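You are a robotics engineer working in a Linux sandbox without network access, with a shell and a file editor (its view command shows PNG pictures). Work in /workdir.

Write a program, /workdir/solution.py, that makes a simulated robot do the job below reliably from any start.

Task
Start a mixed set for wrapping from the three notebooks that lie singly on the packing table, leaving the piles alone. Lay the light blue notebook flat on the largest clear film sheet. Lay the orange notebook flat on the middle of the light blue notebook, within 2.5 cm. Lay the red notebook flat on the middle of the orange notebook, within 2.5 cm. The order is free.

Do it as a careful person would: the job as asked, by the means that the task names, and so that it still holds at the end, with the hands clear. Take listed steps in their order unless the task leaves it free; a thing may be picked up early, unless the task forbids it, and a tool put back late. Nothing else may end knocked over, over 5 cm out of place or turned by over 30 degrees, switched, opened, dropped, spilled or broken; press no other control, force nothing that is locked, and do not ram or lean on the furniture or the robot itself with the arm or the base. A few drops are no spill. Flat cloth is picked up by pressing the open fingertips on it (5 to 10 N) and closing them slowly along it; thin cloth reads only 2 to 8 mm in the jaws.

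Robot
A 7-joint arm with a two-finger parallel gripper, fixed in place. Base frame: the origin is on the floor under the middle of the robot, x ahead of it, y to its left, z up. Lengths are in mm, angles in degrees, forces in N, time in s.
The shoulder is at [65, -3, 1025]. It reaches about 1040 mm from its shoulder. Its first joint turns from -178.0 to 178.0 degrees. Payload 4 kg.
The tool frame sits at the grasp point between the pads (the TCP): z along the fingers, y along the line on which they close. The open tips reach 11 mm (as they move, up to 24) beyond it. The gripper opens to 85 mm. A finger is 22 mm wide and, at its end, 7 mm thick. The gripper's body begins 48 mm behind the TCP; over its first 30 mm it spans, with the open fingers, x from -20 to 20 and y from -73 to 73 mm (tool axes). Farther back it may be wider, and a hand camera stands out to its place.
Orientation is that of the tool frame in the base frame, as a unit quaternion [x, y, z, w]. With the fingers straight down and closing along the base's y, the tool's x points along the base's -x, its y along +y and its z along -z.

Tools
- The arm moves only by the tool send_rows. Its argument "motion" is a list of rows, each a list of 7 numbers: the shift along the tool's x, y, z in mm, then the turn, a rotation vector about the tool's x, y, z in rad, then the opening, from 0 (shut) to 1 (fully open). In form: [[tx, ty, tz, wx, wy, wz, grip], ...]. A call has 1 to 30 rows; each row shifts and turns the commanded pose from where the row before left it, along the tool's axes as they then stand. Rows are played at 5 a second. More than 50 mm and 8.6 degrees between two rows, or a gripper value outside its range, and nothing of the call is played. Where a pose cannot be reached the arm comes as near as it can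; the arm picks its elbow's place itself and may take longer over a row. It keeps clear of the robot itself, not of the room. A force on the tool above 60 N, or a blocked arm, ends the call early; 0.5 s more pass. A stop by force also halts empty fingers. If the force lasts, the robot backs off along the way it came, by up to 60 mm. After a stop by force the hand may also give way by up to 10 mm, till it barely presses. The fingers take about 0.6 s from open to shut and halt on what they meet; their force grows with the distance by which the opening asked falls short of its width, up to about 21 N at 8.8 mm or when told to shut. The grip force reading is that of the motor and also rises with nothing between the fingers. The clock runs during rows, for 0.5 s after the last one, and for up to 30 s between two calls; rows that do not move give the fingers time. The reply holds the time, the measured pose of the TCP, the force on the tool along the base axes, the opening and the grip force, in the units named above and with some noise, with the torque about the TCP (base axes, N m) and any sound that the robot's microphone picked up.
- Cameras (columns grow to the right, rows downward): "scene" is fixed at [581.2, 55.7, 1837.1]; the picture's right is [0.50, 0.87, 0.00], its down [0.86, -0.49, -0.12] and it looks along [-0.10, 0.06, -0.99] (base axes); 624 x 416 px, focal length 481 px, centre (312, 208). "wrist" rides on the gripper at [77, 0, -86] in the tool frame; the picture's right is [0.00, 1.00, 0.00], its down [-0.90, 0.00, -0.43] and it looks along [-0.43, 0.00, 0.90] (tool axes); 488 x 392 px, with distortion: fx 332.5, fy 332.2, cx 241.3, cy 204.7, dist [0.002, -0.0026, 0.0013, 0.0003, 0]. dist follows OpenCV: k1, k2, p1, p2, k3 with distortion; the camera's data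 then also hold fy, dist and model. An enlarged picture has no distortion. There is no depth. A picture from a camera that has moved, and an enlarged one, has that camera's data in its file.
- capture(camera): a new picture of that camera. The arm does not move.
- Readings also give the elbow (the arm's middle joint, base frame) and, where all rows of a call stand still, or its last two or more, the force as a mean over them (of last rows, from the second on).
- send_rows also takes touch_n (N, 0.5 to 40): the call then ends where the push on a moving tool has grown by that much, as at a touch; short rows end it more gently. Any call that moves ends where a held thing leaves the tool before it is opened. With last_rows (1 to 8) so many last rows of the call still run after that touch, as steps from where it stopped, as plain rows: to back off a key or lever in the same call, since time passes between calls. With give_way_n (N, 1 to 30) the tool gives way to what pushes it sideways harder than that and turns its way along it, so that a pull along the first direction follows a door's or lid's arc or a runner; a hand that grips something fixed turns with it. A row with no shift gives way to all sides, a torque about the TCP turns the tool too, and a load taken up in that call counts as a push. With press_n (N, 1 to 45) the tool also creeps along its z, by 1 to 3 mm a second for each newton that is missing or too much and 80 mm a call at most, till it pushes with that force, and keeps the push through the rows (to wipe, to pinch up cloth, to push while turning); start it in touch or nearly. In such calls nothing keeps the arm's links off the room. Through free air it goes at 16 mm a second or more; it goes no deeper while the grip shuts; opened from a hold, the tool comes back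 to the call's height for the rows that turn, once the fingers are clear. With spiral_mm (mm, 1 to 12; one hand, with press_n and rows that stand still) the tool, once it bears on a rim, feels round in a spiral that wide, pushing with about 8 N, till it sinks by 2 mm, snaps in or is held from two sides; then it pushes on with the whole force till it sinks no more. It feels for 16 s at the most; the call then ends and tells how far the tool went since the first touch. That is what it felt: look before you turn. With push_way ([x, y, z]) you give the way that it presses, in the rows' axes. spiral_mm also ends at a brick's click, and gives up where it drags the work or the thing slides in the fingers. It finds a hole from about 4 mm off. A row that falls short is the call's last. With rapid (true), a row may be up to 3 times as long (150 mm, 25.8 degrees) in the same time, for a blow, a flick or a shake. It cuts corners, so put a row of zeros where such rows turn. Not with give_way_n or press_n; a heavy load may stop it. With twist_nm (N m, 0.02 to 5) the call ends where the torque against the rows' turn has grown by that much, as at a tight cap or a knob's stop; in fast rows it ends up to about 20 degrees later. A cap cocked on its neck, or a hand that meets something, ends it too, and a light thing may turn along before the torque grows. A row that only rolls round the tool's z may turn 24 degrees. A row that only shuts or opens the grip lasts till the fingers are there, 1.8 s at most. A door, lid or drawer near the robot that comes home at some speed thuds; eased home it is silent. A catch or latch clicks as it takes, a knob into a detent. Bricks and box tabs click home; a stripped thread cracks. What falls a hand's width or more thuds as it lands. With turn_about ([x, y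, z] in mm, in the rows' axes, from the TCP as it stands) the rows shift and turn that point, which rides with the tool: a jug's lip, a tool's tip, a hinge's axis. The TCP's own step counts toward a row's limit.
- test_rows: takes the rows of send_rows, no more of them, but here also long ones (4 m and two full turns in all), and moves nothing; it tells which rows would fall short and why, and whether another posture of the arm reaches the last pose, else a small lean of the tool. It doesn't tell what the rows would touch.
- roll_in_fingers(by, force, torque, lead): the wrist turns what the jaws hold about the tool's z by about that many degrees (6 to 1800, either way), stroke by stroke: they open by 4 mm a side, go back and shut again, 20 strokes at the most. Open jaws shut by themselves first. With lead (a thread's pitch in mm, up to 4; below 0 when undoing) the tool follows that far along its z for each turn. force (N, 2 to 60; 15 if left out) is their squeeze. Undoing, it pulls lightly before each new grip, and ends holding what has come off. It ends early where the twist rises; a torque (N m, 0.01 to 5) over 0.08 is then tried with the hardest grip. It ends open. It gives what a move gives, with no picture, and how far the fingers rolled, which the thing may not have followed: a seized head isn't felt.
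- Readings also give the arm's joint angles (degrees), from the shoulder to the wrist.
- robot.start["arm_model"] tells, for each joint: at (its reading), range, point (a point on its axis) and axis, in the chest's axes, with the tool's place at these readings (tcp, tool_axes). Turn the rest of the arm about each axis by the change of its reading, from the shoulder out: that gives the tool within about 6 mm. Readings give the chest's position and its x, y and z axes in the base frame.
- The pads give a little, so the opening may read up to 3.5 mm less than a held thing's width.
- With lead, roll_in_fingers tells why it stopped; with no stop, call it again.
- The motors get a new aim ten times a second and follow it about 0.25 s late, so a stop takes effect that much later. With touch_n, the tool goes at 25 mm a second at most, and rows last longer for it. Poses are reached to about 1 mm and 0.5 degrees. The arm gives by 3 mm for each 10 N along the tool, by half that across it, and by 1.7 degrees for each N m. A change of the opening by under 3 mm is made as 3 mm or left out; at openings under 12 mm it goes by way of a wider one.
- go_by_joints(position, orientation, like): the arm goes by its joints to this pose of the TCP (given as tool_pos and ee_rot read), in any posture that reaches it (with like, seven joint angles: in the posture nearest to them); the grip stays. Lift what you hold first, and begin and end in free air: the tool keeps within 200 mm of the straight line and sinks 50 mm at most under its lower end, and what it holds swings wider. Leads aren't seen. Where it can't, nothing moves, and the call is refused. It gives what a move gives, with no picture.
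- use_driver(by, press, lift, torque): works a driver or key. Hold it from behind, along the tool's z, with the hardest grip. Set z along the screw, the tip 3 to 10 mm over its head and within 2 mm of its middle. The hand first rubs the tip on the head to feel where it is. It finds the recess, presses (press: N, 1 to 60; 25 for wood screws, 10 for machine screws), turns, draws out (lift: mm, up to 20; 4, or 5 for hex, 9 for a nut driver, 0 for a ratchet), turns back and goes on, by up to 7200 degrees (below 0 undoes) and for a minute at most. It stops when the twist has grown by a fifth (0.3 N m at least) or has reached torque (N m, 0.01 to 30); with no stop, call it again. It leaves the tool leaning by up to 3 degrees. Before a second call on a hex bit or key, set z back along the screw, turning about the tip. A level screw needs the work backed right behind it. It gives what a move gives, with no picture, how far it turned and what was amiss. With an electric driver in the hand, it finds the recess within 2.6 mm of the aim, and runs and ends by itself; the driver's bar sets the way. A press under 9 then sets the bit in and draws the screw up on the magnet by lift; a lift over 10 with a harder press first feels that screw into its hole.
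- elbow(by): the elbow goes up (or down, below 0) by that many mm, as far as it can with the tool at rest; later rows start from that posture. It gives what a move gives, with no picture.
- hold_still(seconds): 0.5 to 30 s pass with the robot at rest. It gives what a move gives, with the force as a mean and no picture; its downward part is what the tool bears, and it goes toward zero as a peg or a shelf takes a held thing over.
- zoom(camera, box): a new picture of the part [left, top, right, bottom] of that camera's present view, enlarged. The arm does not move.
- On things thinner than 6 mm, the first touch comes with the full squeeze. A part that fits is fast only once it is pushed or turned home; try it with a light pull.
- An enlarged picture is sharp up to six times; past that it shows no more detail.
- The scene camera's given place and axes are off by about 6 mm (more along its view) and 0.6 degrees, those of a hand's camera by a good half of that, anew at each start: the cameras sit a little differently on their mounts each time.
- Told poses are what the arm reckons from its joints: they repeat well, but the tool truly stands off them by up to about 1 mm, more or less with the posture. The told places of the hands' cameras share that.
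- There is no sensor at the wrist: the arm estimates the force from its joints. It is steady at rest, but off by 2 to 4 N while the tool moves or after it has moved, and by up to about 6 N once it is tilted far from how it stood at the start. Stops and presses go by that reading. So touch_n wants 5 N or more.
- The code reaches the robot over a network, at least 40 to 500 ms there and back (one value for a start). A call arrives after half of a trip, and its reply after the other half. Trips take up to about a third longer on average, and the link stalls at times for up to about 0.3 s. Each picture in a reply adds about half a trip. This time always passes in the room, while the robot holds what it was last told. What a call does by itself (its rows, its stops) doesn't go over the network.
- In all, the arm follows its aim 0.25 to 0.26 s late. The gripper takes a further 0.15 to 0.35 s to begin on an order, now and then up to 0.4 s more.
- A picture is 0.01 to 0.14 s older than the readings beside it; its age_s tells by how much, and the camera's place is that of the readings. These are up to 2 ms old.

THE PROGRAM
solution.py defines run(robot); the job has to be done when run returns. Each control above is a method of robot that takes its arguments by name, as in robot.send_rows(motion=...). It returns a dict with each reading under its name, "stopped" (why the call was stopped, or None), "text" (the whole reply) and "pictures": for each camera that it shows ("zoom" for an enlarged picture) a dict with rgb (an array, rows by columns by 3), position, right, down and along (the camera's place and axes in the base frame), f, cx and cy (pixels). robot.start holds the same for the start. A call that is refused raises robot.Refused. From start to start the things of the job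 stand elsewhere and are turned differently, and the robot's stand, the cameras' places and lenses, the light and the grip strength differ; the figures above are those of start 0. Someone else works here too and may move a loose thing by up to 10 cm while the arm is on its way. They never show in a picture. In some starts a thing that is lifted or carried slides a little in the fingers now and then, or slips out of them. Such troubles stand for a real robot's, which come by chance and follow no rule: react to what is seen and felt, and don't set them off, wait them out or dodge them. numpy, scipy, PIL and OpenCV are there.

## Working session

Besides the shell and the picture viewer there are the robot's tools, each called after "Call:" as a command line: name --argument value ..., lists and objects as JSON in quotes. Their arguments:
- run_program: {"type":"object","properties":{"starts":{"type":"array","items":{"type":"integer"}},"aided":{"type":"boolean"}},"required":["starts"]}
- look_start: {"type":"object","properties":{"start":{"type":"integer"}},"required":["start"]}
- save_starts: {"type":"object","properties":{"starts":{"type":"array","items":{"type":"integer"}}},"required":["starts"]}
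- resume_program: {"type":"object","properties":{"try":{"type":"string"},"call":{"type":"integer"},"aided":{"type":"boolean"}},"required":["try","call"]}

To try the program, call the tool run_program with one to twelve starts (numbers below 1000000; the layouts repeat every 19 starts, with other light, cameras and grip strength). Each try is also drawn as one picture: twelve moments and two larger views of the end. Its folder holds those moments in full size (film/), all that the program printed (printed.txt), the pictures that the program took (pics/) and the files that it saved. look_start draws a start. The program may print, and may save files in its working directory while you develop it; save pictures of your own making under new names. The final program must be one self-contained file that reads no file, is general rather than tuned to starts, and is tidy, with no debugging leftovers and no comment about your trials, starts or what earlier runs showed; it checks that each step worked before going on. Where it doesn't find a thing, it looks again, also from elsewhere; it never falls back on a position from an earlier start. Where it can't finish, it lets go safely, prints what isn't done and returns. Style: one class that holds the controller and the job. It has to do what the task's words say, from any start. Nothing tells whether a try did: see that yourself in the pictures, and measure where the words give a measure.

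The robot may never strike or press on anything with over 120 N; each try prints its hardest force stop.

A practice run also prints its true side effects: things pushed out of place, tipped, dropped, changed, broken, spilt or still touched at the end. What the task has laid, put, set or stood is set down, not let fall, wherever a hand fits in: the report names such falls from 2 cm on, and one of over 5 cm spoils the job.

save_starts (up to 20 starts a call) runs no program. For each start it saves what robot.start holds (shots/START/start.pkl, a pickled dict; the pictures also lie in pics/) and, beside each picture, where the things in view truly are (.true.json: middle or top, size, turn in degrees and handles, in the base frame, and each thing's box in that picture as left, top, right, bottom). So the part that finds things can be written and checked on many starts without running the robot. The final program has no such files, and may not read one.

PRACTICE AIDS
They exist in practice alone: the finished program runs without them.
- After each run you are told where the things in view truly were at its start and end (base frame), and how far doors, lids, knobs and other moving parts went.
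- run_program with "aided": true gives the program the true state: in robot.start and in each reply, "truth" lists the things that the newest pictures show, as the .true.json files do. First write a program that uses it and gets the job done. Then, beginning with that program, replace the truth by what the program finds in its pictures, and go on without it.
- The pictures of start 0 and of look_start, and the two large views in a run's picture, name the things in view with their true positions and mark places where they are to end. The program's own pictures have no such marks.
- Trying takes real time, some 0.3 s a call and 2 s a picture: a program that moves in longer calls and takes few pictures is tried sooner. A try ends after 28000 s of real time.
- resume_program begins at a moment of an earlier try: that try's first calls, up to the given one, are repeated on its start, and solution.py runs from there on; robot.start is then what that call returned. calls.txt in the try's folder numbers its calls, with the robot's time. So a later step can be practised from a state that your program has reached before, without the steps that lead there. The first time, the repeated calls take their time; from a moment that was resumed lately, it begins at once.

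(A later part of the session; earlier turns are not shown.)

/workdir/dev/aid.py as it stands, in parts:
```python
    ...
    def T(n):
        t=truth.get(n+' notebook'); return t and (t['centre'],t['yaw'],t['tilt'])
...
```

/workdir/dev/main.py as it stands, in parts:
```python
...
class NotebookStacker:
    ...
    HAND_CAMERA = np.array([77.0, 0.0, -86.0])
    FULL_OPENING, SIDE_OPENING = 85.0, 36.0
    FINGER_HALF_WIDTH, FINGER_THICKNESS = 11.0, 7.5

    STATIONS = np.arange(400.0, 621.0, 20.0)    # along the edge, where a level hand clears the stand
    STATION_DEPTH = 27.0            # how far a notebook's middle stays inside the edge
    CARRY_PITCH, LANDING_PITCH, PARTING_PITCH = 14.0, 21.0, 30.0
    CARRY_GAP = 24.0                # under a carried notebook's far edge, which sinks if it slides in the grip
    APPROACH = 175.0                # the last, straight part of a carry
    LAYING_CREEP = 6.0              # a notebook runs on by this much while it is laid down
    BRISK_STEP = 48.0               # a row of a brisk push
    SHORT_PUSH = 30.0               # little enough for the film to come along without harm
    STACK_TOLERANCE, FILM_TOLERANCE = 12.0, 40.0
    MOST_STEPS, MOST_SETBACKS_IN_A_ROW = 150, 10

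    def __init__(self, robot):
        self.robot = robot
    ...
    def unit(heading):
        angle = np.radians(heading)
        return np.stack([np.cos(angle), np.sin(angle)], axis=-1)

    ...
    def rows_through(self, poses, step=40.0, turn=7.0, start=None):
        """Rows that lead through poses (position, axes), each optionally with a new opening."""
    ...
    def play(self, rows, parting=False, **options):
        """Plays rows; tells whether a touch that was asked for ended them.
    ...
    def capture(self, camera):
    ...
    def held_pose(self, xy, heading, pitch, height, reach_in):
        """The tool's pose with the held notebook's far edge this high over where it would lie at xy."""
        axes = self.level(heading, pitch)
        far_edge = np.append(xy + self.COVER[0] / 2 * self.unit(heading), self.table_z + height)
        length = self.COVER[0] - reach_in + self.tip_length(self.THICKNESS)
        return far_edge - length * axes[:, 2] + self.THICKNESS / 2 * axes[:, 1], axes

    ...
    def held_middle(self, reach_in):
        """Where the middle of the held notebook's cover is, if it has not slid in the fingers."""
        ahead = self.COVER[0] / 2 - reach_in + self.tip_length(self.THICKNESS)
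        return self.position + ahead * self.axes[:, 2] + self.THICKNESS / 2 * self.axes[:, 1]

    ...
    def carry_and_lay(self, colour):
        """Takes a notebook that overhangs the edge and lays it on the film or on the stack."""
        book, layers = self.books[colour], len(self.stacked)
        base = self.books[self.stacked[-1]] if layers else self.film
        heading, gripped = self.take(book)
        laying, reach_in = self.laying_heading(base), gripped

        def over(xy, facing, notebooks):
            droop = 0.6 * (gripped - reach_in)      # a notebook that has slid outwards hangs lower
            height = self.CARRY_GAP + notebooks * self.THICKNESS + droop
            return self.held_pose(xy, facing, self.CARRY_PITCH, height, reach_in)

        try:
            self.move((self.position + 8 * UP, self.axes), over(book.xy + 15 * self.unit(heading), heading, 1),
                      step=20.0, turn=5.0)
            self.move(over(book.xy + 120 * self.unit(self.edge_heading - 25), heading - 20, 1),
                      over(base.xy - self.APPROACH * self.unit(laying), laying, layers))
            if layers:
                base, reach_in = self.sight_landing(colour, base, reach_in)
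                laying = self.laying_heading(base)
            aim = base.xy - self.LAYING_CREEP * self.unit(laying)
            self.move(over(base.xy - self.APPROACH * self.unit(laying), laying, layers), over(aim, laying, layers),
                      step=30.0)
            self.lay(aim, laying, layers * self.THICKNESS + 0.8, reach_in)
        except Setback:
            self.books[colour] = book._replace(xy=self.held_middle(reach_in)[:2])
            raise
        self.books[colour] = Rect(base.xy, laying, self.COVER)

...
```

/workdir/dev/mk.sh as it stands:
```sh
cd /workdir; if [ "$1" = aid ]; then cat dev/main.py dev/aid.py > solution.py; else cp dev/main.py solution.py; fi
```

Call:
run_program --starts '[1000,1001,1002,1003,1004,1005,1006,1007,1008,1009,1010,1011]'

```text
start 1000: the program ran to its end; ended at 420 s after 265 calls; force stops 0; side effects: none; picture: runs/039_start1000/film.png
truly, at the start (base frame, mm): light blue notebook middle [661.0, 229.0, 763.0], turned 149.0 degrees; wrapping film middle [625.0, -208.0, 760.0], its own corners [[422.0, -28.0, 760.0], [487.0, -442.0, 760.0], [828.0, -389.0, 760.0], [763.0, 26.0, 760.0]], 100% lying open; orange notebook middle [472.0, 500.0, 764.0], turned -90.0 degrees; red notebook middle [568.0, 649.0, 764.0], turned -90.0 degrees; cover of the light blue notebook middle [658.0, 231.0, 767.0], turned to -0.0 degrees (shut 0.0, open 170.0)
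truly, at the end (base frame, mm): light blue notebook middle [622.0, -209.0, 764.0], turned 8.0 degrees; wrapping film middle [633.0, -237.0, 760.0], its own corners [[442.0, -44.0, 760.0], [481.0, -462.0, 760.0], [824.0, -430.0, 760.0], [785.0, -12.0, 760.0]], 100% lying open; orange notebook middle [628.0, -207.0, 771.0], turned -171.0 degrees; red notebook middle [627.0, -213.0, 778.0], turned -171.0 degrees
truly, parts that move: cover of the light blue notebook turns from 0 (shut) to 170 (open) degrees: -0 at the start, -0 to -0 on the way, -0 at the end; tape roll turns from 0 (shut) to 360 (open) degrees: -0 at the start, -0 to -0 on the way, -0 at the end
setback: the orange notebook was no longer under the fingers
setback: the notebook left the fingers
setback: the notebook left the fingers
setback: the notebook left the fingers
setback: the notebook left the fingers
The notebooks are stacked on the film.

start 1001: the program ran to its end; ended at 250 s after 151 calls; force stops 0; side effects: none; picture: runs/039_start1001/film.png
truly, at the start (base frame, mm): light blue notebook middle [753.0, 124.0, 763.0], turned 35.0 degrees; wrapping film middle [675.0, -208.0, 760.0], its own corners [[472.0, -28.0, 760.0], [537.0, -443.0, 760.0], [878.0, -389.0, 760.0], [813.0, 26.0, 760.0]], 100% lying open; orange notebook middle [537.0, 312.0, 764.0], turned -90.0 degrees; red notebook middle [759.0, 344.0, 764.0], turned -90.0 degrees; cover of the light blue notebook middle [756.0, 127.0, 767.0], turned to -0.0 degrees (shut 0.0, open 170.0)
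truly, at the end (base frame, mm): light blue notebook middle [670.0, -213.0, 764.0], turned 8.0 degrees; wrapping film middle [676.0, -209.0, 760.0], its own corners [[475.0, -27.0, 760.0], [536.0, -442.0, 760.0], [878.0, -392.0, 760.0], [816.0, 24.0, 760.0]], 100% lying open; orange notebook middle [677.0, -205.0, 771.0], turned -172.0 degrees; red notebook middle [677.0, -201.0, 778.0], turned -173.0 degrees
truly, parts that move: cover of the light blue notebook turns from 0 (shut) to 170 (open) degrees: -0 at the start, -0 to -0 on the way, -0 at the end
setback: the orange notebook was no longer under the fingers
setback: the notebook left the fingers
The notebooks are stacked on the film.

start 1002: the program ran to its end; ended at 176 s after 102 calls; force stops 0; side effects: none; picture: runs/039_start1002/film.png
truly, at the start (base frame, mm): light blue notebook middle [602.0, 137.0, 763.0], turned -65.0 degrees; wrapping film middle [625.0, -208.0, 760.0], its own corners [[422.0, -28.0, 760.0], [487.0, -442.0, 760.0], [828.0, -389.0, 760.0], [763.0, 26.0, 760.0]], 100% lying open; orange notebook middle [441.0, 285.0, 764.0], turned -90.0 degrees; red notebook middle [512.0, 654.0, 764.0], turned -90.0 degrees; cover of the light blue notebook middle [604.0, 134.0, 767.0], turned to -0.0 degrees (shut 0.0, open 170.0)
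truly, at the end (base frame, mm): light blue notebook middle [627.0, -211.0, 764.0], turned -171.0 degrees; wrapping film middle [625.0, -208.0, 760.0], its own corners [[422.0, -27.0, 760.0], [487.0, -442.0, 760.0], [828.0, -388.0, 760.0], [763.0, 27.0, 760.0]], 100% lying open; orange notebook middle [623.0, -207.0, 771.0], turned -171.0 degrees; red notebook middle [624.0, -205.0, 778.0], turned -170.0 degrees
truly, parts that move: cover of the light blue notebook turns from 0 (shut) to 170 (open) degrees: -0 at the start, -0 to -0 on the way, -0 at the end; tape roll turns from 0 (shut) to 360 (open) degrees: -0 at the start, -0 to -0 on the way, -0 at the end
The notebooks are stacked on the film.

start 1003: the program ran to its end; ended at 205 s after 102 calls; force stops 0; side effects: none; picture: runs/039_start1003/film.png
truly, at the start (base frame, mm): light blue notebook middle [730.0, 275.0, 763.0], turned -151.0 degrees; wrapping film middle [625.0, -158.0, 760.0], its own corners [[422.0, 22.0, 760.0], [487.0, -392.0, 760.0], [828.0, -339.0, 760.0], [763.0, 76.0, 760.0]], 100% lying open; orange notebook middle [497.0, 100.0, 764.0], turned -90.0 degrees; red notebook middle [545.0, 666.0, 764.0], turned -90.0 degrees
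truly, at the end (base frame, mm): light blue notebook middle [629.0, -171.0, 763.0], turned -172.0 degrees; wrapping film middle [625.0, -158.0, 760.0], its own corners [[422.0, 22.0, 760.0], [487.0, -393.0, 760.0], [828.0, -339.0, 760.0], [762.0, 76.0, 760.0]], 100% lying open; orange notebook middle [628.0, -166.0, 771.0], turned -172.0 degrees; red notebook middle [628.0, -163.0, 778.0], turned -172.0 degrees
truly, parts that move: cover of the light blue notebook turns from 0 (shut) to 170 (open) degrees: -0 at the start, -0 to -0 on the way, -0 at the end
The notebooks are stacked on the film.

start 1004: the program ran to its end; ended at 242 s after 142 calls; force stops 0; side effects: none; picture: runs/039_start1004/film.png
truly, at the start (base frame, mm): light blue notebook middle [723.0, 37.0, 763.0], turned 41.0 degrees; wrapping film middle [725.0, -208.0, 760.0], its own corners [[522.0, -28.0, 760.0], [587.0, -443.0, 760.0], [928.0, -389.0, 760.0], [863.0, 26.0, 760.0]], 100% lying open; orange notebook middle [802.0, 329.0, 764.0], turned -90.0 degrees; red notebook middle [769.0, 497.0, 764.0], turned -90.0 degrees
truly, at the end (base frame, mm): light blue notebook middle [725.0, -216.0, 764.0], turned 9.0 degrees; wrapping film middle [725.0, -208.0, 760.0], its own corners [[523.0, -26.0, 760.0], [586.0, -441.0, 760.0], [927.0, -389.0, 760.0], [864.0, 26.0, 760.0]], 100% lying open; orange notebook middle [736.0, -211.0, 771.0], turned -171.0 degrees; red notebook middle [738.0, -211.0, 778.0], turned -171.0 degrees
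truly, parts that move: cover of the light blue notebook turns from 0 (shut) to 170 (open) degrees: -0 at the start, -0 to -0 on the way, -0 at the end; tape roll turns from 0 (shut) to 360 (open) degrees: -0 at the start, -0 to -0 on the way, -0 at the end
The notebooks are stacked on the film.

start 1005: the program ran to its end; ended at 253 s after 140 calls; force stops 0; side effects: none; picture: runs/039_start1005/film.png
truly, at the start (base frame, mm): light blue notebook middle [647.0, 157.0, 763.0], turned -88.0 degrees; wrapping film middle [675.0, -258.0, 760.0], its own corners [[472.0, -78.0, 760.0], [537.0, -493.0, 760.0], [878.0, -439.0, 760.0], [813.0, -24.0, 760.0]], 100% lying open; orange notebook middle [582.0, 309.0, 764.0], turned -90.0 degrees; red notebook middle [706.0, 430.0, 764.0], turned -90.0 degrees; cover of the light blue notebook middle [647.0, 153.0, 767.0], turned to -0.0 degrees (shut 0.0, open 170.0)
truly, at the end (base frame, mm): light blue notebook middle [678.0, -260.0, 764.0], turned -171.0 degrees; wrapping film middle [675.0, -258.0, 760.0], its own corners [[472.0, -78.0, 760.0], [537.0, -493.0, 760.0], [878.0, -439.0, 760.0], [813.0, -24.0, 760.0]], 100% lying open; orange notebook middle [672.0, -255.0, 771.0], turned -171.0 degrees; red notebook middle [671.0, -255.0, 778.0], turned -170.0 degrees
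truly, parts that move: cover of the light blue notebook turns from 0 (shut) to 170 (open) degrees: -0 at the start, -0 to -0 on the way, -0 at the end; tape roll turns from 0 (shut) to 360 (open) degrees: -0 at the start, -0 to -0 on the way, -0 at the end
setback: the light blue notebook was no longer under the fingers
The notebooks are stacked on the film.

start 1006: the program ran to its end; ended at 201 s after 124 calls; force stops 0; side effects: none; picture: runs/039_start1006/film.png
truly, at the start (base frame, mm): light blue notebook middle [774.0, 147.0, 763.0], turned -29.0 degrees; wrapping film middle [675.0, -208.0, 760.0], its own corners [[472.0, -28.0, 760.0], [537.0, -443.0, 760.0], [878.0, -389.0, 760.0], [813.0, 26.0, 760.0]], 100% lying open; orange notebook middle [521.0, 328.0, 764.0], turned -90.0 degrees; red notebook middle [550.0, 616.0, 764.0], turned -90.0 degrees; cover of the light blue notebook middle [777.0, 145.0, 767.0], turned to -0.0 degrees (shut 0.0, open 170.0)
truly, at the end (base frame, mm): light blue notebook middle [673.0, -230.0, 764.0], turned -168.0 degrees; wrapping film middle [677.0, -216.0, 760.0], its own corners [[476.0, -33.0, 760.0], [537.0, -449.0, 760.0], [878.0, -399.0, 760.0], [818.0, 17.0, 760.0]], 100% lying open; orange notebook middle [669.0, -224.0, 771.0], turned -168.0 degrees; red notebook middle [666.0, -223.0, 778.0], turned -168.0 degrees
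truly, parts that move: cover of the light blue notebook turns from 0 (shut) to 170 (open) degrees: -0 at the start, -0 to -0 on the way, -0 at the end; tape roll turns from 0 (shut) to 360 (open) degrees: -0 at the start, -0 to -0 on the way, -0 at the end
setback: the light blue notebook was no longer under the fingers
setback: the notebook left the fingers
The notebooks are stacked on the film.

start 1007: the program ran to its end; ended at 191 s after 115 calls; force stops 0; side effects: none; picture: runs/039_start1007/film.png
truly, at the start (base frame, mm): light blue notebook middle [562.0, 105.0, 763.0], turned 170.0 degrees; wrapping film middle [625.0, -208.0, 760.0], its own corners [[422.0, -28.0, 760.0], [487.0, -442.0, 760.0], [828.0, -389.0, 760.0], [763.0, 26.0, 760.0]], 100% lying open; orange notebook middle [662.0, 342.0, 764.0], turned -90.0 degrees; red notebook middle [645.0, 590.0, 764.0], turned -90.0 degrees; cover of the light blue notebook middle [558.0, 106.0, 767.0], turned to -0.0 degrees (shut 0.0, open 170.0)
truly, at the end (base frame, mm): light blue notebook middle [624.0, -212.0, 763.0], turned 9.0 degrees; wrapping film middle [625.0, -208.0, 760.0], its own corners [[421.0, -28.0, 760.0], [488.0, -443.0, 760.0], [828.0, -388.0, 760.0], [762.0, 26.0, 760.0]], 100% lying open; orange notebook middle [629.0, -206.0, 771.0], turned -171.0 degrees; red notebook middle [628.0, -206.0, 778.0], turned -171.0 degrees
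truly, parts that move: cover of the light blue notebook turns from 0 (shut) to 170 (open) degrees: -0 at the start, -0 to -0 on the way, -0 at the end
setback: the orange notebook was no longer under the fingers
The notebooks are stacked on the film.

start 1008: the program ran to its end; ended at 214 s after 130 calls; force stops 0; side effects: none; picture: runs/039_start1008/film.png
truly, at the start (base frame, mm): light blue notebook middle [478.0, 137.0, 763.0], turned 69.0 degrees; wrapping film middle [575.0, -208.0, 760.0], its own corners [[372.0, -28.0, 760.0], [437.0, -442.0, 760.0], [778.0, -389.0, 760.0], [713.0, 26.0, 760.0]], 100% lying open; orange notebook middle [399.0, 315.0, 764.0], turned -90.0 degrees; red notebook middle [686.0, 404.0, 764.0], turned -90.0 degrees; cover of the light blue notebook middle [479.0, 141.0, 767.0], turned to -0.0 degrees (shut 0.0, open 170.0)
truly, at the end (base frame, mm): light blue notebook middle [576.0, -214.0, 764.0], turned 8.0 degrees; wrapping film middle [575.0, -209.0, 760.0], its own corners [[371.0, -30.0, 760.0], [438.0, -444.0, 760.0], [779.0, -389.0, 760.0], [711.0, 26.0, 760.0]], 100% lying open; orange notebook middle [580.0, -205.0, 771.0], turned -173.0 degrees; red notebook middle [578.0, -202.0, 778.0], turned -174.0 degrees
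truly, parts that move: cover of the light blue notebook turns from 0 (shut) to 170 (open) degrees: -0 at the start, -0 to -0 on the way, -0 at the end; tape roll turns from 0 (shut) to 360 (open) degrees: -0 at the start, -0 to -0 on the way, -0 at the end
setback: the light blue notebook was no longer under the fingers
The notebooks are stacked on the film.

start 1009: the program ran to its end; ended at 289 s after 154 calls; force stops 0; side effects: none; picture: runs/039_start1009/film.png
truly, at the start (base frame, mm): light blue notebook middle [677.0, 90.0, 763.0], turned -142.0 degrees; wrapping film middle [675.0, -158.0, 760.0], its own corners [[472.0, 22.0, 760.0], [537.0, -393.0, 760.0], [878.0, -339.0, 760.0], [813.0, 76.0, 760.0]], 100% lying open; orange notebook middle [625.0, 308.0, 764.0], turned -90.0 degrees; red notebook middle [522.0, 559.0, 764.0], turned -90.0 degrees; cover of the light blue notebook middle [674.0, 87.0, 767.0], turned to -0.0 degrees (shut 0.0, open 170.0); tape dispenser middle [774.0, -471.0, 828.0], turned -82.0 degrees
truly, at the end (base frame, mm): wrapping film middle [677.0, -158.0, 760.0], its own corners [[473.0, 22.0, 760.0], [539.0, -393.0, 760.0], [880.0, -339.0, 760.0], [814.0, 76.0, 760.0]], 100% lying open; orange notebook middle [672.0, -148.0, 771.0], turned -171.0 degrees; red notebook middle [671.0, -144.0, 778.0], turned -171.0 degrees
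truly, parts that move: cover of the light blue notebook turns from 0 (shut) to 170 (open) degrees: -0 at the start, -0 to -0 on the way, -0 at the end
The notebooks are stacked on the film.

start 1010: the program ran to its end; ended at 389 s after 196 calls; force stops 0; side effects: none; picture: runs/039_start1010/film.png
truly, at the start (base frame, mm): light blue notebook middle [514.0, 40.0, 763.0], turned 14.0 degrees; wrapping film middle [675.0, -208.0, 760.0], its own corners [[472.0, -28.0, 760.0], [537.0, -442.0, 760.0], [878.0, -388.0, 760.0], [813.0, 26.0, 760.0]], 100% lying open; orange notebook middle [765.0, 175.0, 764.0], turned -90.0 degrees; red notebook middle [625.0, 602.0, 764.0], turned -90.0 degrees; strip of tape middle [687.0, -533.0, 854.0], turned -82.0 degrees; cover of the light blue notebook middle [518.0, 41.0, 767.0], turned to -0.0 degrees (shut 0.0, open 170.0)
truly, at the end (base frame, mm): light blue notebook middle [673.0, -215.0, 764.0], turned 8.0 degrees; wrapping film middle [675.0, -209.0, 760.0], its own corners [[471.0, -29.0, 760.0], [538.0, -443.0, 760.0], [878.0, -389.0, 760.0], [812.0, 26.0, 760.0]], 100% lying open; orange notebook middle [677.0, -208.0, 771.0], turned -172.0 degrees; red notebook middle [675.0, -206.0, 778.0], turned -172.0 degrees
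truly, parts that move: cover of the light blue notebook turns from 0 (shut) to 170 (open) degrees: -0 at the start, -0 to -0 on the way, -0 at the end; tape roll turns from 0 (shut) to 360 (open) degrees: -0 at the start, -0 to -0 on the way, -0 at the end
setback: the grip missed the notebook
The notebooks are stacked on the film.

start 1011: the program ran to its end; ended at 233 s after 134 calls; force stops 0; side effects: none; picture: runs/039_start1011/film.png
truly, at the start (base frame, mm): light blue notebook middle [731.0, 275.0, 763.0], turned -80.0 degrees; wrapping film middle [675.0, -208.0, 760.0], its own corners [[472.0, -28.0, 760.0], [537.0, -443.0, 760.0], [878.0, -389.0, 760.0], [813.0, 26.0, 760.0]], 100% lying open; orange notebook middle [595.0, 125.0, 764.0], turned -90.0 degrees; red notebook middle [516.0, 392.0, 764.0], turned -90.0 degrees; strip of tape middle [687.0, -533.0, 854.0], turned -82.0 degrees
truly, at the end (base frame, mm): light blue notebook middle [674.0, -238.0, 764.0], turned -166.0 degrees; wrapping film middle [674.0, -213.0, 760.0], its own corners [[467.0, -37.0, 760.0], [541.0, -450.0, 760.0], [881.0, -389.0, 760.0], [807.0, 24.0, 760.0]], 100% lying open; orange notebook middle [667.0, -235.0, 771.0], turned -167.0 degrees; red notebook middle [667.0, -234.0, 778.0], turned -166.0 degrees
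truly, parts that move: cover of the light blue notebook turns from 0 (shut) to 170 (open) degrees: -0 at the start, -0 to -0 on the way, -0 at the end; tape roll turns from 0 (shut) to 360 (open) degrees: -0 at the start, -0 to -0 on the way, -0 at the end
setback: the notebook left the fingers
setback: the notebook left the fingers
The notebooks are stacked on the film.
```

View /workdir/runs/039_start1000/film.png

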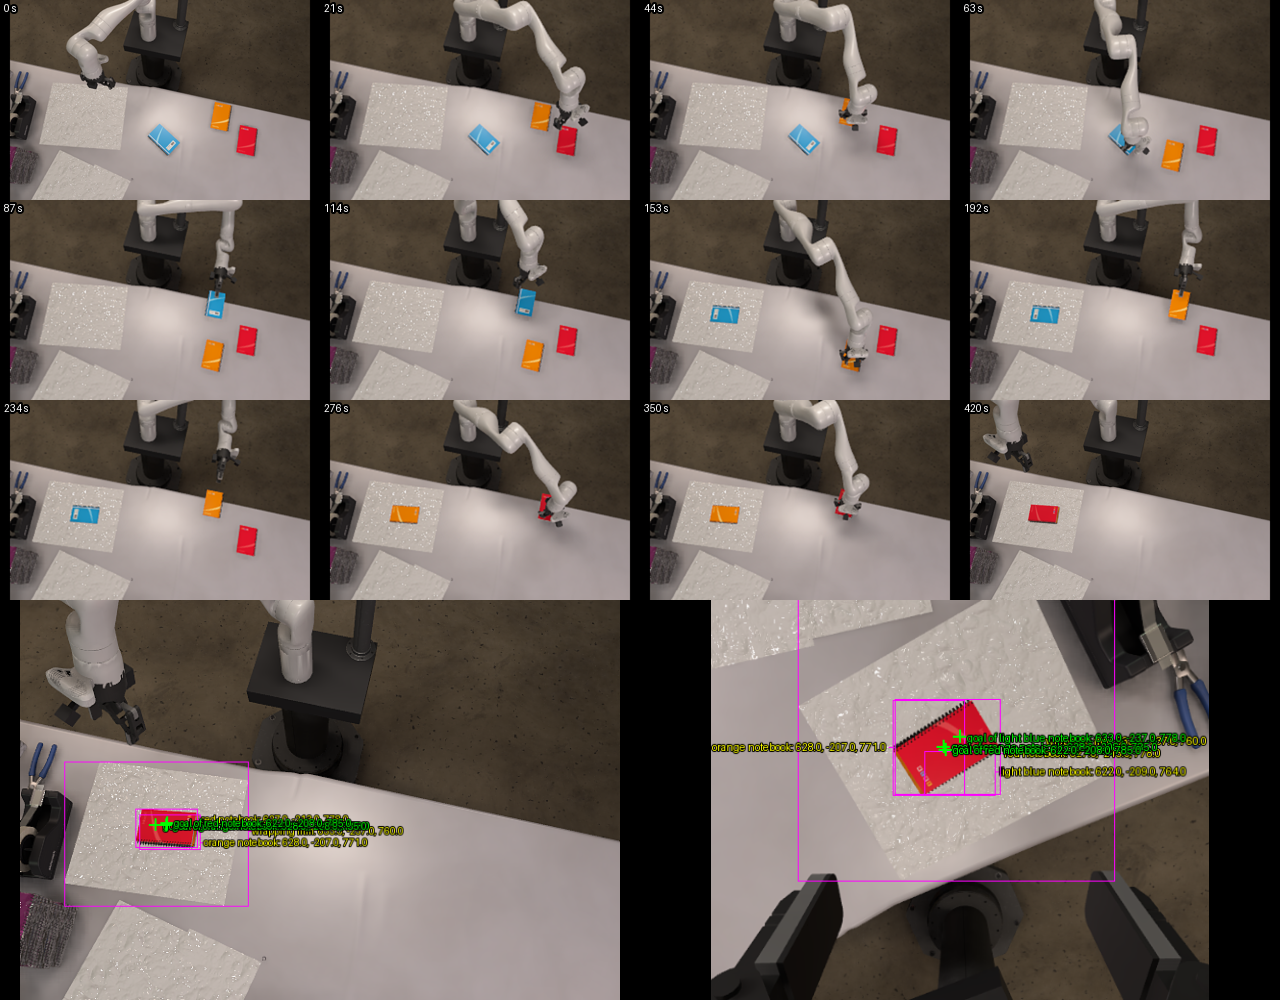

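View /workdir/runs/039_start1009/film.png

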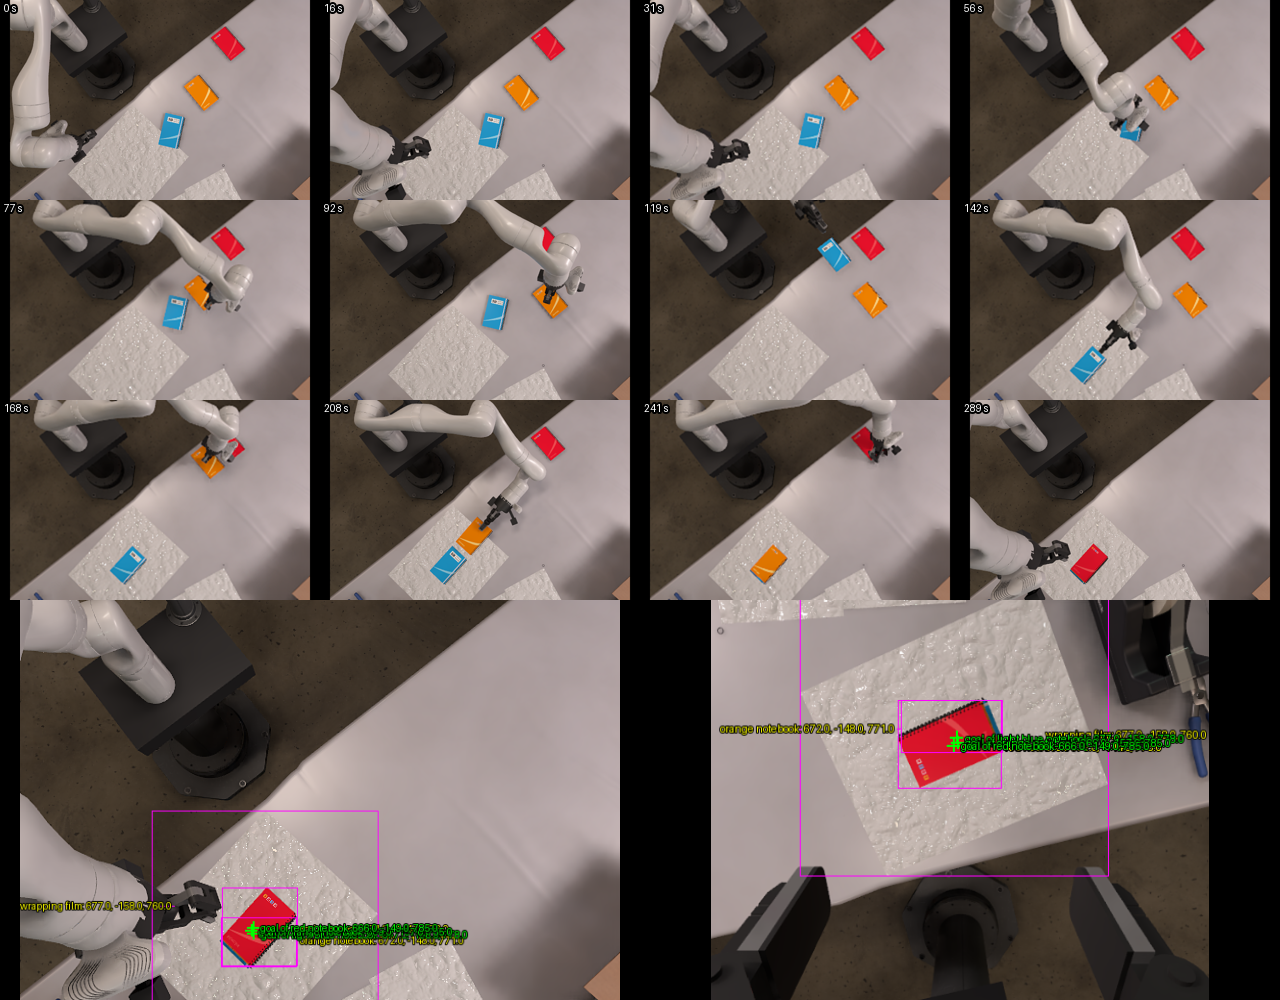

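```bash
cd /workdir; ls runs/039_start1000/pics | wc -l; head -30 runs/039_start1000/calls.txt | cut -c1-160; grep -n "left" runs/039_start1000/calls.txt | cut -c1-200
```

```text
128
1 8.7 s go_by_joints
2 9.4 s send_rows
3 9.5 s capture
4 9.6 s capture
5 14.1 s send_rows
6 14.2 s capture
7 14.4 s capture
8 18.4 s send_rows
9 18.4 s capture
10 21.1 s send_rows
11 21.1 s capture
12 21.4 s capture
13 24.7 s send_rows
14 24.7 s capture
15 28.0 s send_rows
16 30.0 s send_rows
17 32.5 s send_rows
18 32.5 s capture
19 34.5 s send_rows
20 36.1 s send_rows
21 36.2 s capture
22 37.3 s send_rows
23 37.4 s capture
24 37.6 s capture
25 40.4 s send_rows
26 40.5 s capture
27 44.2 s send_rows
28 46.2 s send_rows
29 48.6 s send_rows
30 48.6 s capture
```

```bash
cd /workdir && awk '$2>105 && $2<156' runs/039_start1000/calls.txt; ls runs/039_start1000/pics | grep png | tr '\n' ' '; cat dev/cat.py
```

```text
68 106.5 s send_rows
69 109.3 s send_rows
70 110.5 s send_rows
71 111.6 s send_rows
72 113.6 s send_rows
73 113.7 s capture
74 117.2 s send_rows
75 119.3 s send_rows
76 121.9 s send_rows
77 123.5 s send_rows
78 124.9 s send_rows
79 128.1 s send_rows
80 130.1 s send_rows
81 132.6 s send_rows
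82 134.2 s send_rows
83 136.1 s send_rows
84 139.1 s send_rows
85 140.2 s send_rows
86 142.8 s send_rows
87 142.8 s capture
88 145.1 s send_rows
89 145.2 s capture
90 145.4 s capture
91 149.5 s send_rows
92 149.6 s capture
93 152.0 s send_rows
94 153.2 s send_rows
95 155.5 s send_rows
96 155.5 s capture
000_scene.png 000_wrist.png 004_wrist.png 005_scene.png 007_wrist.png 008_scene.png 010_wrist.png 013_wrist.png 014_scene.png 016_wrist.png 021_wrist.png 025_wrist.png 027_wrist.png 028_scene.png 030_wrist.png 035_wrist.png 044_wrist.png 045_scene.png 047_wrist.png 052_wrist.png 061_wrist.png 073_wrist.png 075_wrist.png 080_wrist.png 089_wrist.png 106_wrist.png 108_wrist.png 109_scene.png 111_wrist.png 116_wrist.png 124_wrist.png 126_wrist.png 138_wrist.png 147_scene.png 149_wrist.png 151_wrist.png 155_wrist.png 163_wrist.png 168_wrist.png 174_wrist.png 182_scene.png 191_wrist.png 193_wrist.png 194_scene.png 196_wrist.png 200_wrist.png 207_wrist.png 217_wrist.png 219_wrist.png 221_wrist.png 232_wrist.png 234_wrist.png 244_scene.png 246_wrist.png 250_wrist.png 258_wrist.png 266_scene.png 268_wrist.png 270_wrist.png 274_wrist.png 282_wrist.png 289_scene.png 297_wrist.png 299_wrist.png import sys,cv2,numpy as np
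n=int(sys.argv[1]); ims=[cv2.imread(f) for f in sys.argv[2:]]
h=max(i.shape[0] for i in ims); w=max(i.shape[1] for i in ims)
ims=[cv2.copyMakeBorder(i,0,h-i.shape[0],0,w-i.shape[1],0) for i in ims]
while len(ims)%n: ims.append(ims[0]*0)
cv2.imwrite('/workdir/dev/o.png',np.vstack([np.hstack(ims[i:i+n]) for i in range(0,len(ims),n)]))
```

```bash
cd /workdir && cp solution.py dev/final_039.py && cat > solution.py <<'EOF'
import numpy as np
from scipy.spatial.transform import Rotation
def run(robot):
    r=robot.capture(camera='scene'); r2=robot.capture(camera='wrist')
    print(r['tool_pos'],r['width'],r['wrist_force'])
    A=Rotation.from_quat(r['ee_rot']).as_matrix()
    for t in r['truth']:
        if t['name'] in('wrapping film','light blue notebook'): print(t['name'],t['centre'],t.get('tilt'),t.get('foot_top_z'),t.get('yaw'),(A.T@(np.array(t['centre'])-r['tool_pos'])).round())
EOF
```

```text
(no output)
```

Call:
resume_program --try "039_start1000" --call 81 --aided true

```text
start 1000: the program crashed; ended at 133 s after 2 calls; force stops 0; side effects: tower a5 is still touched; tower a5 cover is still touched; tower a5 doesn't lie flat; picture: runs/040_start1000/film.png
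truly, at the start (base frame, mm): light blue notebook middle [661.0, 229.0, 763.0], turned 149.0 degrees; wrapping film middle [625.0, -208.0, 760.0], its own corners [[422.0, -28.0, 760.0], [487.0, -442.0, 760.0], [828.0, -389.0, 760.0], [763.0, 26.0, 760.0]], 100% lying open; orange notebook middle [472.0, 500.0, 764.0], turned -90.0 degrees; red notebook middle [568.0, 649.0, 764.0], turned -90.0 degrees; cover of the light blue notebook middle [658.0, 231.0, 767.0], turned to -0.0 degrees (shut 0.0, open 170.0)
truly, at the end (base frame, mm): light blue notebook middle [622.0, -208.0, 789.0], turned 9.0 degrees; wrapping film middle [633.0, -236.0, 760.0], its own corners [[443.0, -42.0, 760.0], [480.0, -460.0, 760.0], [823.0, -430.0, 760.0], [786.0, -12.0, 760.0]], 100% lying open; orange notebook middle [683.0, 490.0, 764.0], turned -92.0 degrees; red notebook middle [568.0, 649.0, 764.0], turned -90.0 degrees; cover of the light blue notebook middle [626.0, -209.0, 792.0], turned to -0.0 degrees (shut 0.0, open 170.0); strip of tape middle [637.0, -533.0, 854.0], turned -82.0 degrees; tape dispenser middle [724.0, -521.0, 828.0], turned -82.0 degrees; folded film sheet middle [996.0, -195.0, 760.0], its own corners [[873.0, -65.0, 760.0], [873.0, -65.0, 761.0], [1158.0, -121.0, 760.0], [1158.0, -121.0, 760.0]], 52% lying open; tape roll middle [773.0, -515.0, 846.0], turned to -0.0 degrees (shut 0.0, open 360.0); small film sheet middle [1016.0, -8.0, 760.0], its own corners [[898.0, 117.0, 760.0], [860.0, -79.0, 760.0], [1135.0, -133.0, 760.0], [1173.0, 64.0, 760.0]], 100% lying open; wrapped pack of notebooks middle [952.0, -418.0, 796.0], turned -86.0 degrees; wrapped pack of notebooks middle [961.0, -413.0, 869.0], turned -82.0 degrees
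truly, parts that move: cover of the light blue notebook turns from 0 (shut) to 170 (open) degrees: -0 at the start, -0 to -0 on the way, -0 at the end; tape roll turns from 0 (shut) to 360 (open) degrees: -0 at the start, -0 to -0 on the way, -0 at the end
Traceback (most recent call last):
  File "solution.py", line 5, in run
    print(r['tool_pos'],r['width'],r['wrist_force'])
          ~^^^^^^^^^^^^
KeyError: 'tool_pos'
```

```bash
cd /workdir && cat > solution.py <<'EOF'
import numpy as np
from scipy.spatial.transform import Rotation
def run(robot):
    r=robot.start; r2=robot.capture(camera='wrist')
    print(r['tool_pos'],r['width'],r['wrist_force'])
    A=Rotation.from_quat(r['ee_rot']).as_matrix(); print('pitch',np.degrees(np.arcsin(-A[2,2])).round(1))
    for t in r2['truth']:
        if t['name'] in('wrapping film','light blue notebook'): print(t['name'],t['centre'],t.get('tilt'),t.get('foot_top_z'),t.get('yaw'),(A.T@(np.array(t['centre'])-r['tool_pos'])).round())
EOF
```

```text
(no output)
```

Call:
resume_program --try "039_start1000" --call 79 --aided true

```text
start 1000: the program ran to its end; ended at 128 s after 1 calls; force stops 0; side effects: tower a5 is still touched; tower a5 cover is still touched; tower a5 doesn't lie flat; picture: runs/041_start1000/film.png
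truly, at the start (base frame, mm): light blue notebook middle [661.0, 229.0, 763.0], turned 149.0 degrees; wrapping film middle [625.0, -208.0, 760.0], its own corners [[422.0, -28.0, 760.0], [487.0, -442.0, 760.0], [828.0, -389.0, 760.0], [763.0, 26.0, 760.0]], 100% lying open; orange notebook middle [472.0, 500.0, 764.0], turned -90.0 degrees; red notebook middle [568.0, 649.0, 764.0], turned -90.0 degrees; cover of the light blue notebook middle [658.0, 231.0, 767.0], turned to -0.0 degrees (shut 0.0, open 170.0)
truly, at the end (base frame, mm): light blue notebook middle [595.0, -40.0, 803.0], turned 8.0 degrees; wrapping film middle [633.0, -236.0, 760.0], its own corners [[443.0, -42.0, 760.0], [479.0, -460.0, 760.0], [823.0, -430.0, 760.0], [787.0, -12.0, 760.0]], 100% lying open; orange notebook middle [683.0, 490.0, 764.0], turned -92.0 degrees; red notebook middle [568.0, 649.0, 764.0], turned -90.0 degrees; cover of the light blue notebook middle [599.0, -41.0, 806.0], turned to -0.0 degrees (shut 0.0, open 170.0); small film sheet middle [1016.0, -8.0, 760.0], its own corners [[898.0, 117.0, 760.0], [860.0, -79.0, 760.0], [1135.0, -133.0, 760.0], [1173.0, 64.0, 760.0]], 100% lying open
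truly, parts that move: cover of the light blue notebook turns from 0 (shut) to 170 (open) degrees: -0 at the start, -0 to -0 on the way, -0 at the end
[586.2, 20.8, 819.2] 7.0 [2.7, 3.9, -0.1]
pitch 14.1
light blue notebook [595.0, -40.0, 803.0] 14 [782.0, 824.0] 8.0 [-0. -1. 64.]
wrapping film [633.0, -236.0, 760.0] None None None [  8.   6. 267.]
```

```bash
cd /workdir && cp dev/main.py solution.py && cat >> solution.py <<'EOF'

def run(robot):
    s=NotebookStacker(robot); s.opening=0.; s.table_z=759.6
    def show():
        r2=robot.capture(camera='scene')
        print(s.position.round(),s.reply['wrist_force'],[(t['centre'],t.get('foot_top_z'),t.get('top_z')) for t in r2['truth'] if t['name'] in('wrapping film','light blue notebook')])
    show()
    hd=np.degrees(np.arctan2(s.axes[1,2],s.axes[0,2])); xy=s.held_middle(35)[:2]-15*s.unit(hd)
    rows=s.rows_through([s.held_pose(xy+120*s.unit(-25),hd-20,14,31.2,35),s.held_pose(np.array([622,-210])-175*s.unit(-81),-81,14,24,35)])
    print(len(rows))
    for part in (rows[:-8],rows[-8:-6],rows[-6:-4],rows[-4:-2],rows[-2:]):
        s.play(part); show()
EOF
```

```text
(no output)
```

Call:
resume_program --try "039_start1000" --call 78 --aided true

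```text
start 1000: the program ran to its end; ended at 131 s after 11 calls; force stops 0; side effects: tower a5 is still touched; tower a5 cover is still touched; tower a5 doesn't lie flat; picture: runs/042_start1000/film.png
truly, at the start (base frame, mm): light blue notebook middle [661.0, 229.0, 763.0], turned 149.0 degrees; wrapping film middle [625.0, -208.0, 760.0], its own corners [[422.0, -28.0, 760.0], [487.0, -442.0, 760.0], [828.0, -389.0, 760.0], [763.0, 26.0, 760.0]], 100% lying open; orange notebook middle [472.0, 500.0, 764.0], turned -90.0 degrees; red notebook middle [568.0, 649.0, 764.0], turned -90.0 degrees; cover of the light blue notebook middle [658.0, 231.0, 767.0], turned to -0.0 degrees (shut 0.0, open 170.0)
truly, at the end (base frame, mm): light blue notebook middle [596.0, -41.0, 804.0], turned 9.0 degrees; wrapping film middle [633.0, -236.0, 760.0], its own corners [[443.0, -42.0, 760.0], [479.0, -460.0, 760.0], [823.0, -430.0, 760.0], [787.0, -12.0, 760.0]], 100% lying open; orange notebook middle [683.0, 490.0, 764.0], turned -92.0 degrees; red notebook middle [568.0, 649.0, 764.0], turned -90.0 degrees; cover of the light blue notebook middle [600.0, -41.0, 807.0], turned to -0.0 degrees (shut 0.0, open 170.0); small film sheet middle [1016.0, -8.0, 760.0], its own corners [[898.0, 117.0, 760.0], [860.0, -79.0, 760.0], [1135.0, -133.0, 760.0], [1173.0, 64.0, 760.0]], 100% lying open
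truly, parts that move: cover of the light blue notebook turns from 0 (shut) to 170 (open) degrees: -0 at the start, -0 to -0 on the way, -0 at the end
[370. 404. 825.] [1.1, -0.9, -1.1] [([430.0, 404.0, 808.0], [786.0, 830.0], None), ([633.0, -236.0, 760.0], None, 760.0)]
13
[494. 302. 826.] [2.5, 0.8, -1.8] [([546.0, 270.0, 810.0], [788.0, 831.0], None), ([633.0, -236.0, 760.0], None, 760.0)]
[517. 232. 824.] [2.7, 1.1, -0.3] [([561.0, 189.0, 808.0], [787.0, 829.0], None), ([633.0, -236.0, 760.0], None, 760.0)]
[540. 160. 822.] [2.4, 2.4, 0.0] [([574.0, 110.0, 806.0], [785.0, 828.0], None), ([633.0, -236.0, 760.0], None, 760.0)]
[563.  90. 821.] [2.5, 3.1, -0.2] [([584.0, 33.0, 805.0], [784.0, 827.0], None), ([633.0, -236.0, 760.0], None, 760.0)]
[586.  20. 820.] [3.6, 3.8, 1.5] [([596.0, -41.0, 804.0], [782.0, 825.0], None), ([633.0, -236.0, 760.0], None, 760.0)]
```

```bash
cd /workdir && sh dev/mk.sh final; ls runs/039_start1000/film; awk '$2>60 && $2<107' runs/039_start1000/calls.txt | tr '\n' ';'; cd runs/039_start1000; python3 ../../dev/cat.py 2 $(ls film/* | sed -n '4,7p')
```

```text
00_0s.png
01_21s.png
02_44s.png
03_63s.png
04_87s.png
05_114s.png
06_153s.png
07_192s.png
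08_234s.png
09_276s.png
10_350s.png
11_420s.png
39 60.5 s send_rows;40 60.5 s capture;41 62.9 s send_rows;42 64.9 s send_rows;43 67.0 s send_rows;44 67.0 s capture;45 68.3 s send_rows;46 70.9 s send_rows;47 73.4 s send_rows;48 74.4 s send_rows;49 75.4 s send_rows;50 77.3 s send_rows;51 77.4 s capture;52 81.4 s send_rows;53 82.9 s send_rows;54 85.5 s send_rows;55 87.1 s send_rows;56 88.6 s send_rows;57 91.4 s send_rows;58 92.3 s send_rows;59 95.0 s send_rows;60 95.1 s capture;61 96.3 s send_rows;62 96.4 s capture;63 99.2 s send_rows;64 100.5 s send_rows;65 102.5 s send_rows;66 102.5 s capture;67 103.8 s send_rows;68 106.5 s send_rows;
```

View /workdir/dev/o.png

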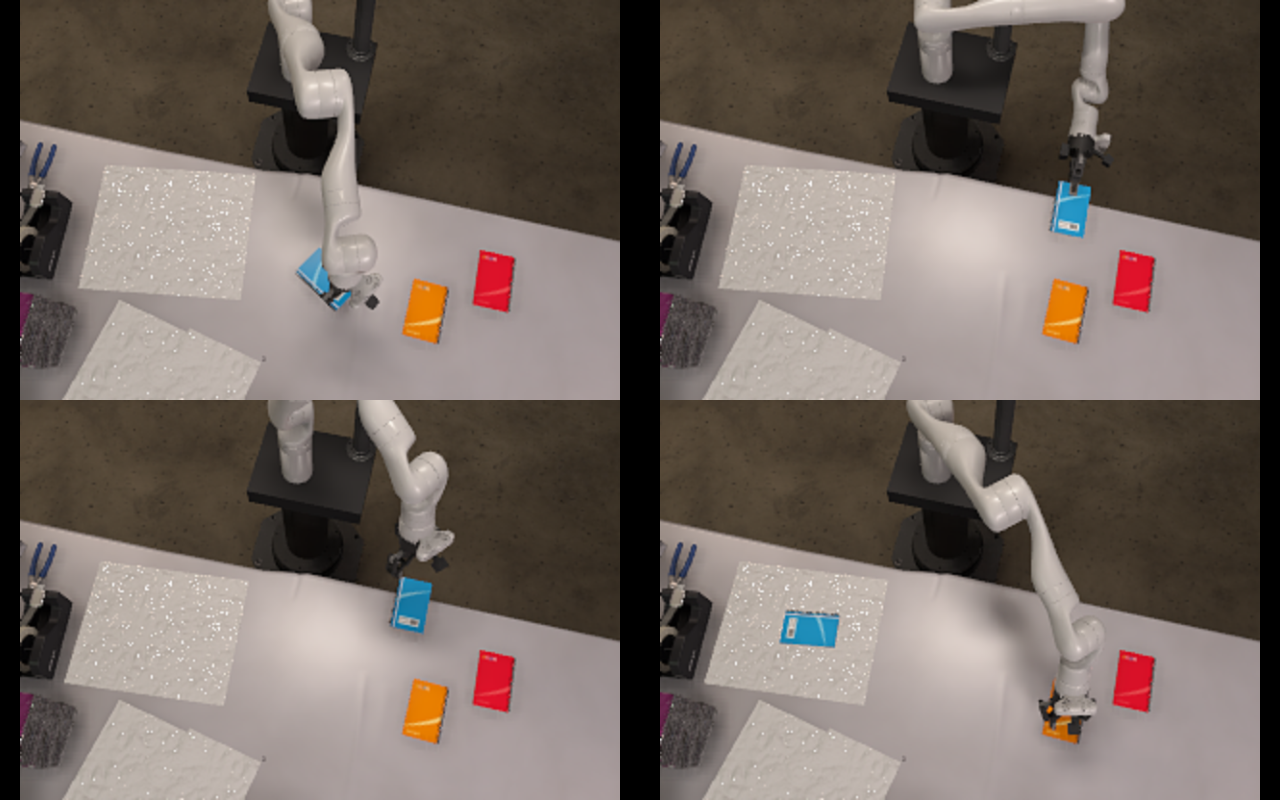

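```bash
cd /workdir && python3 - <<'EOF'
p='dev/main.py'; s=open(p).read()
s=s.replace('''    APPROACH = 175.0  ''','''    CARRY_STEP = 24.0               # a row of a carry: the arm stops late, and would shove a lost notebook on
    APPROACH = 175.0  ''')
s=s.replace('''over(base.xy - self.APPROACH * self.unit(laying), laying, layers))
''','''over(base.xy - self.APPROACH * self.unit(laying), laying, layers), step=self.CARRY_STEP)
''')
s=s.replace('''over(aim, laying, layers),
                      step=30.0)
''','''over(aim, laying, layers),
                      step=self.CARRY_STEP)
''')
open(p,'w').write(s)
EOF
diff dev/final_039.py dev/main.py; awk 'length>120' dev/main.py; sh dev/mk.sh final; cmp solution.py dev/main.py
```

```text
42a43
>     CARRY_STEP = 24.0               # a row of a carry: the arm stops late, and would shove a lost notebook on
895c896
<                       over(base.xy - self.APPROACH * self.unit(laying), laying, layers))
---
>                       over(base.xy - self.APPROACH * self.unit(laying), laying, layers), step=self.CARRY_STEP)
901c902
<                       step=30.0)
---
>                       step=self.CARRY_STEP)
```

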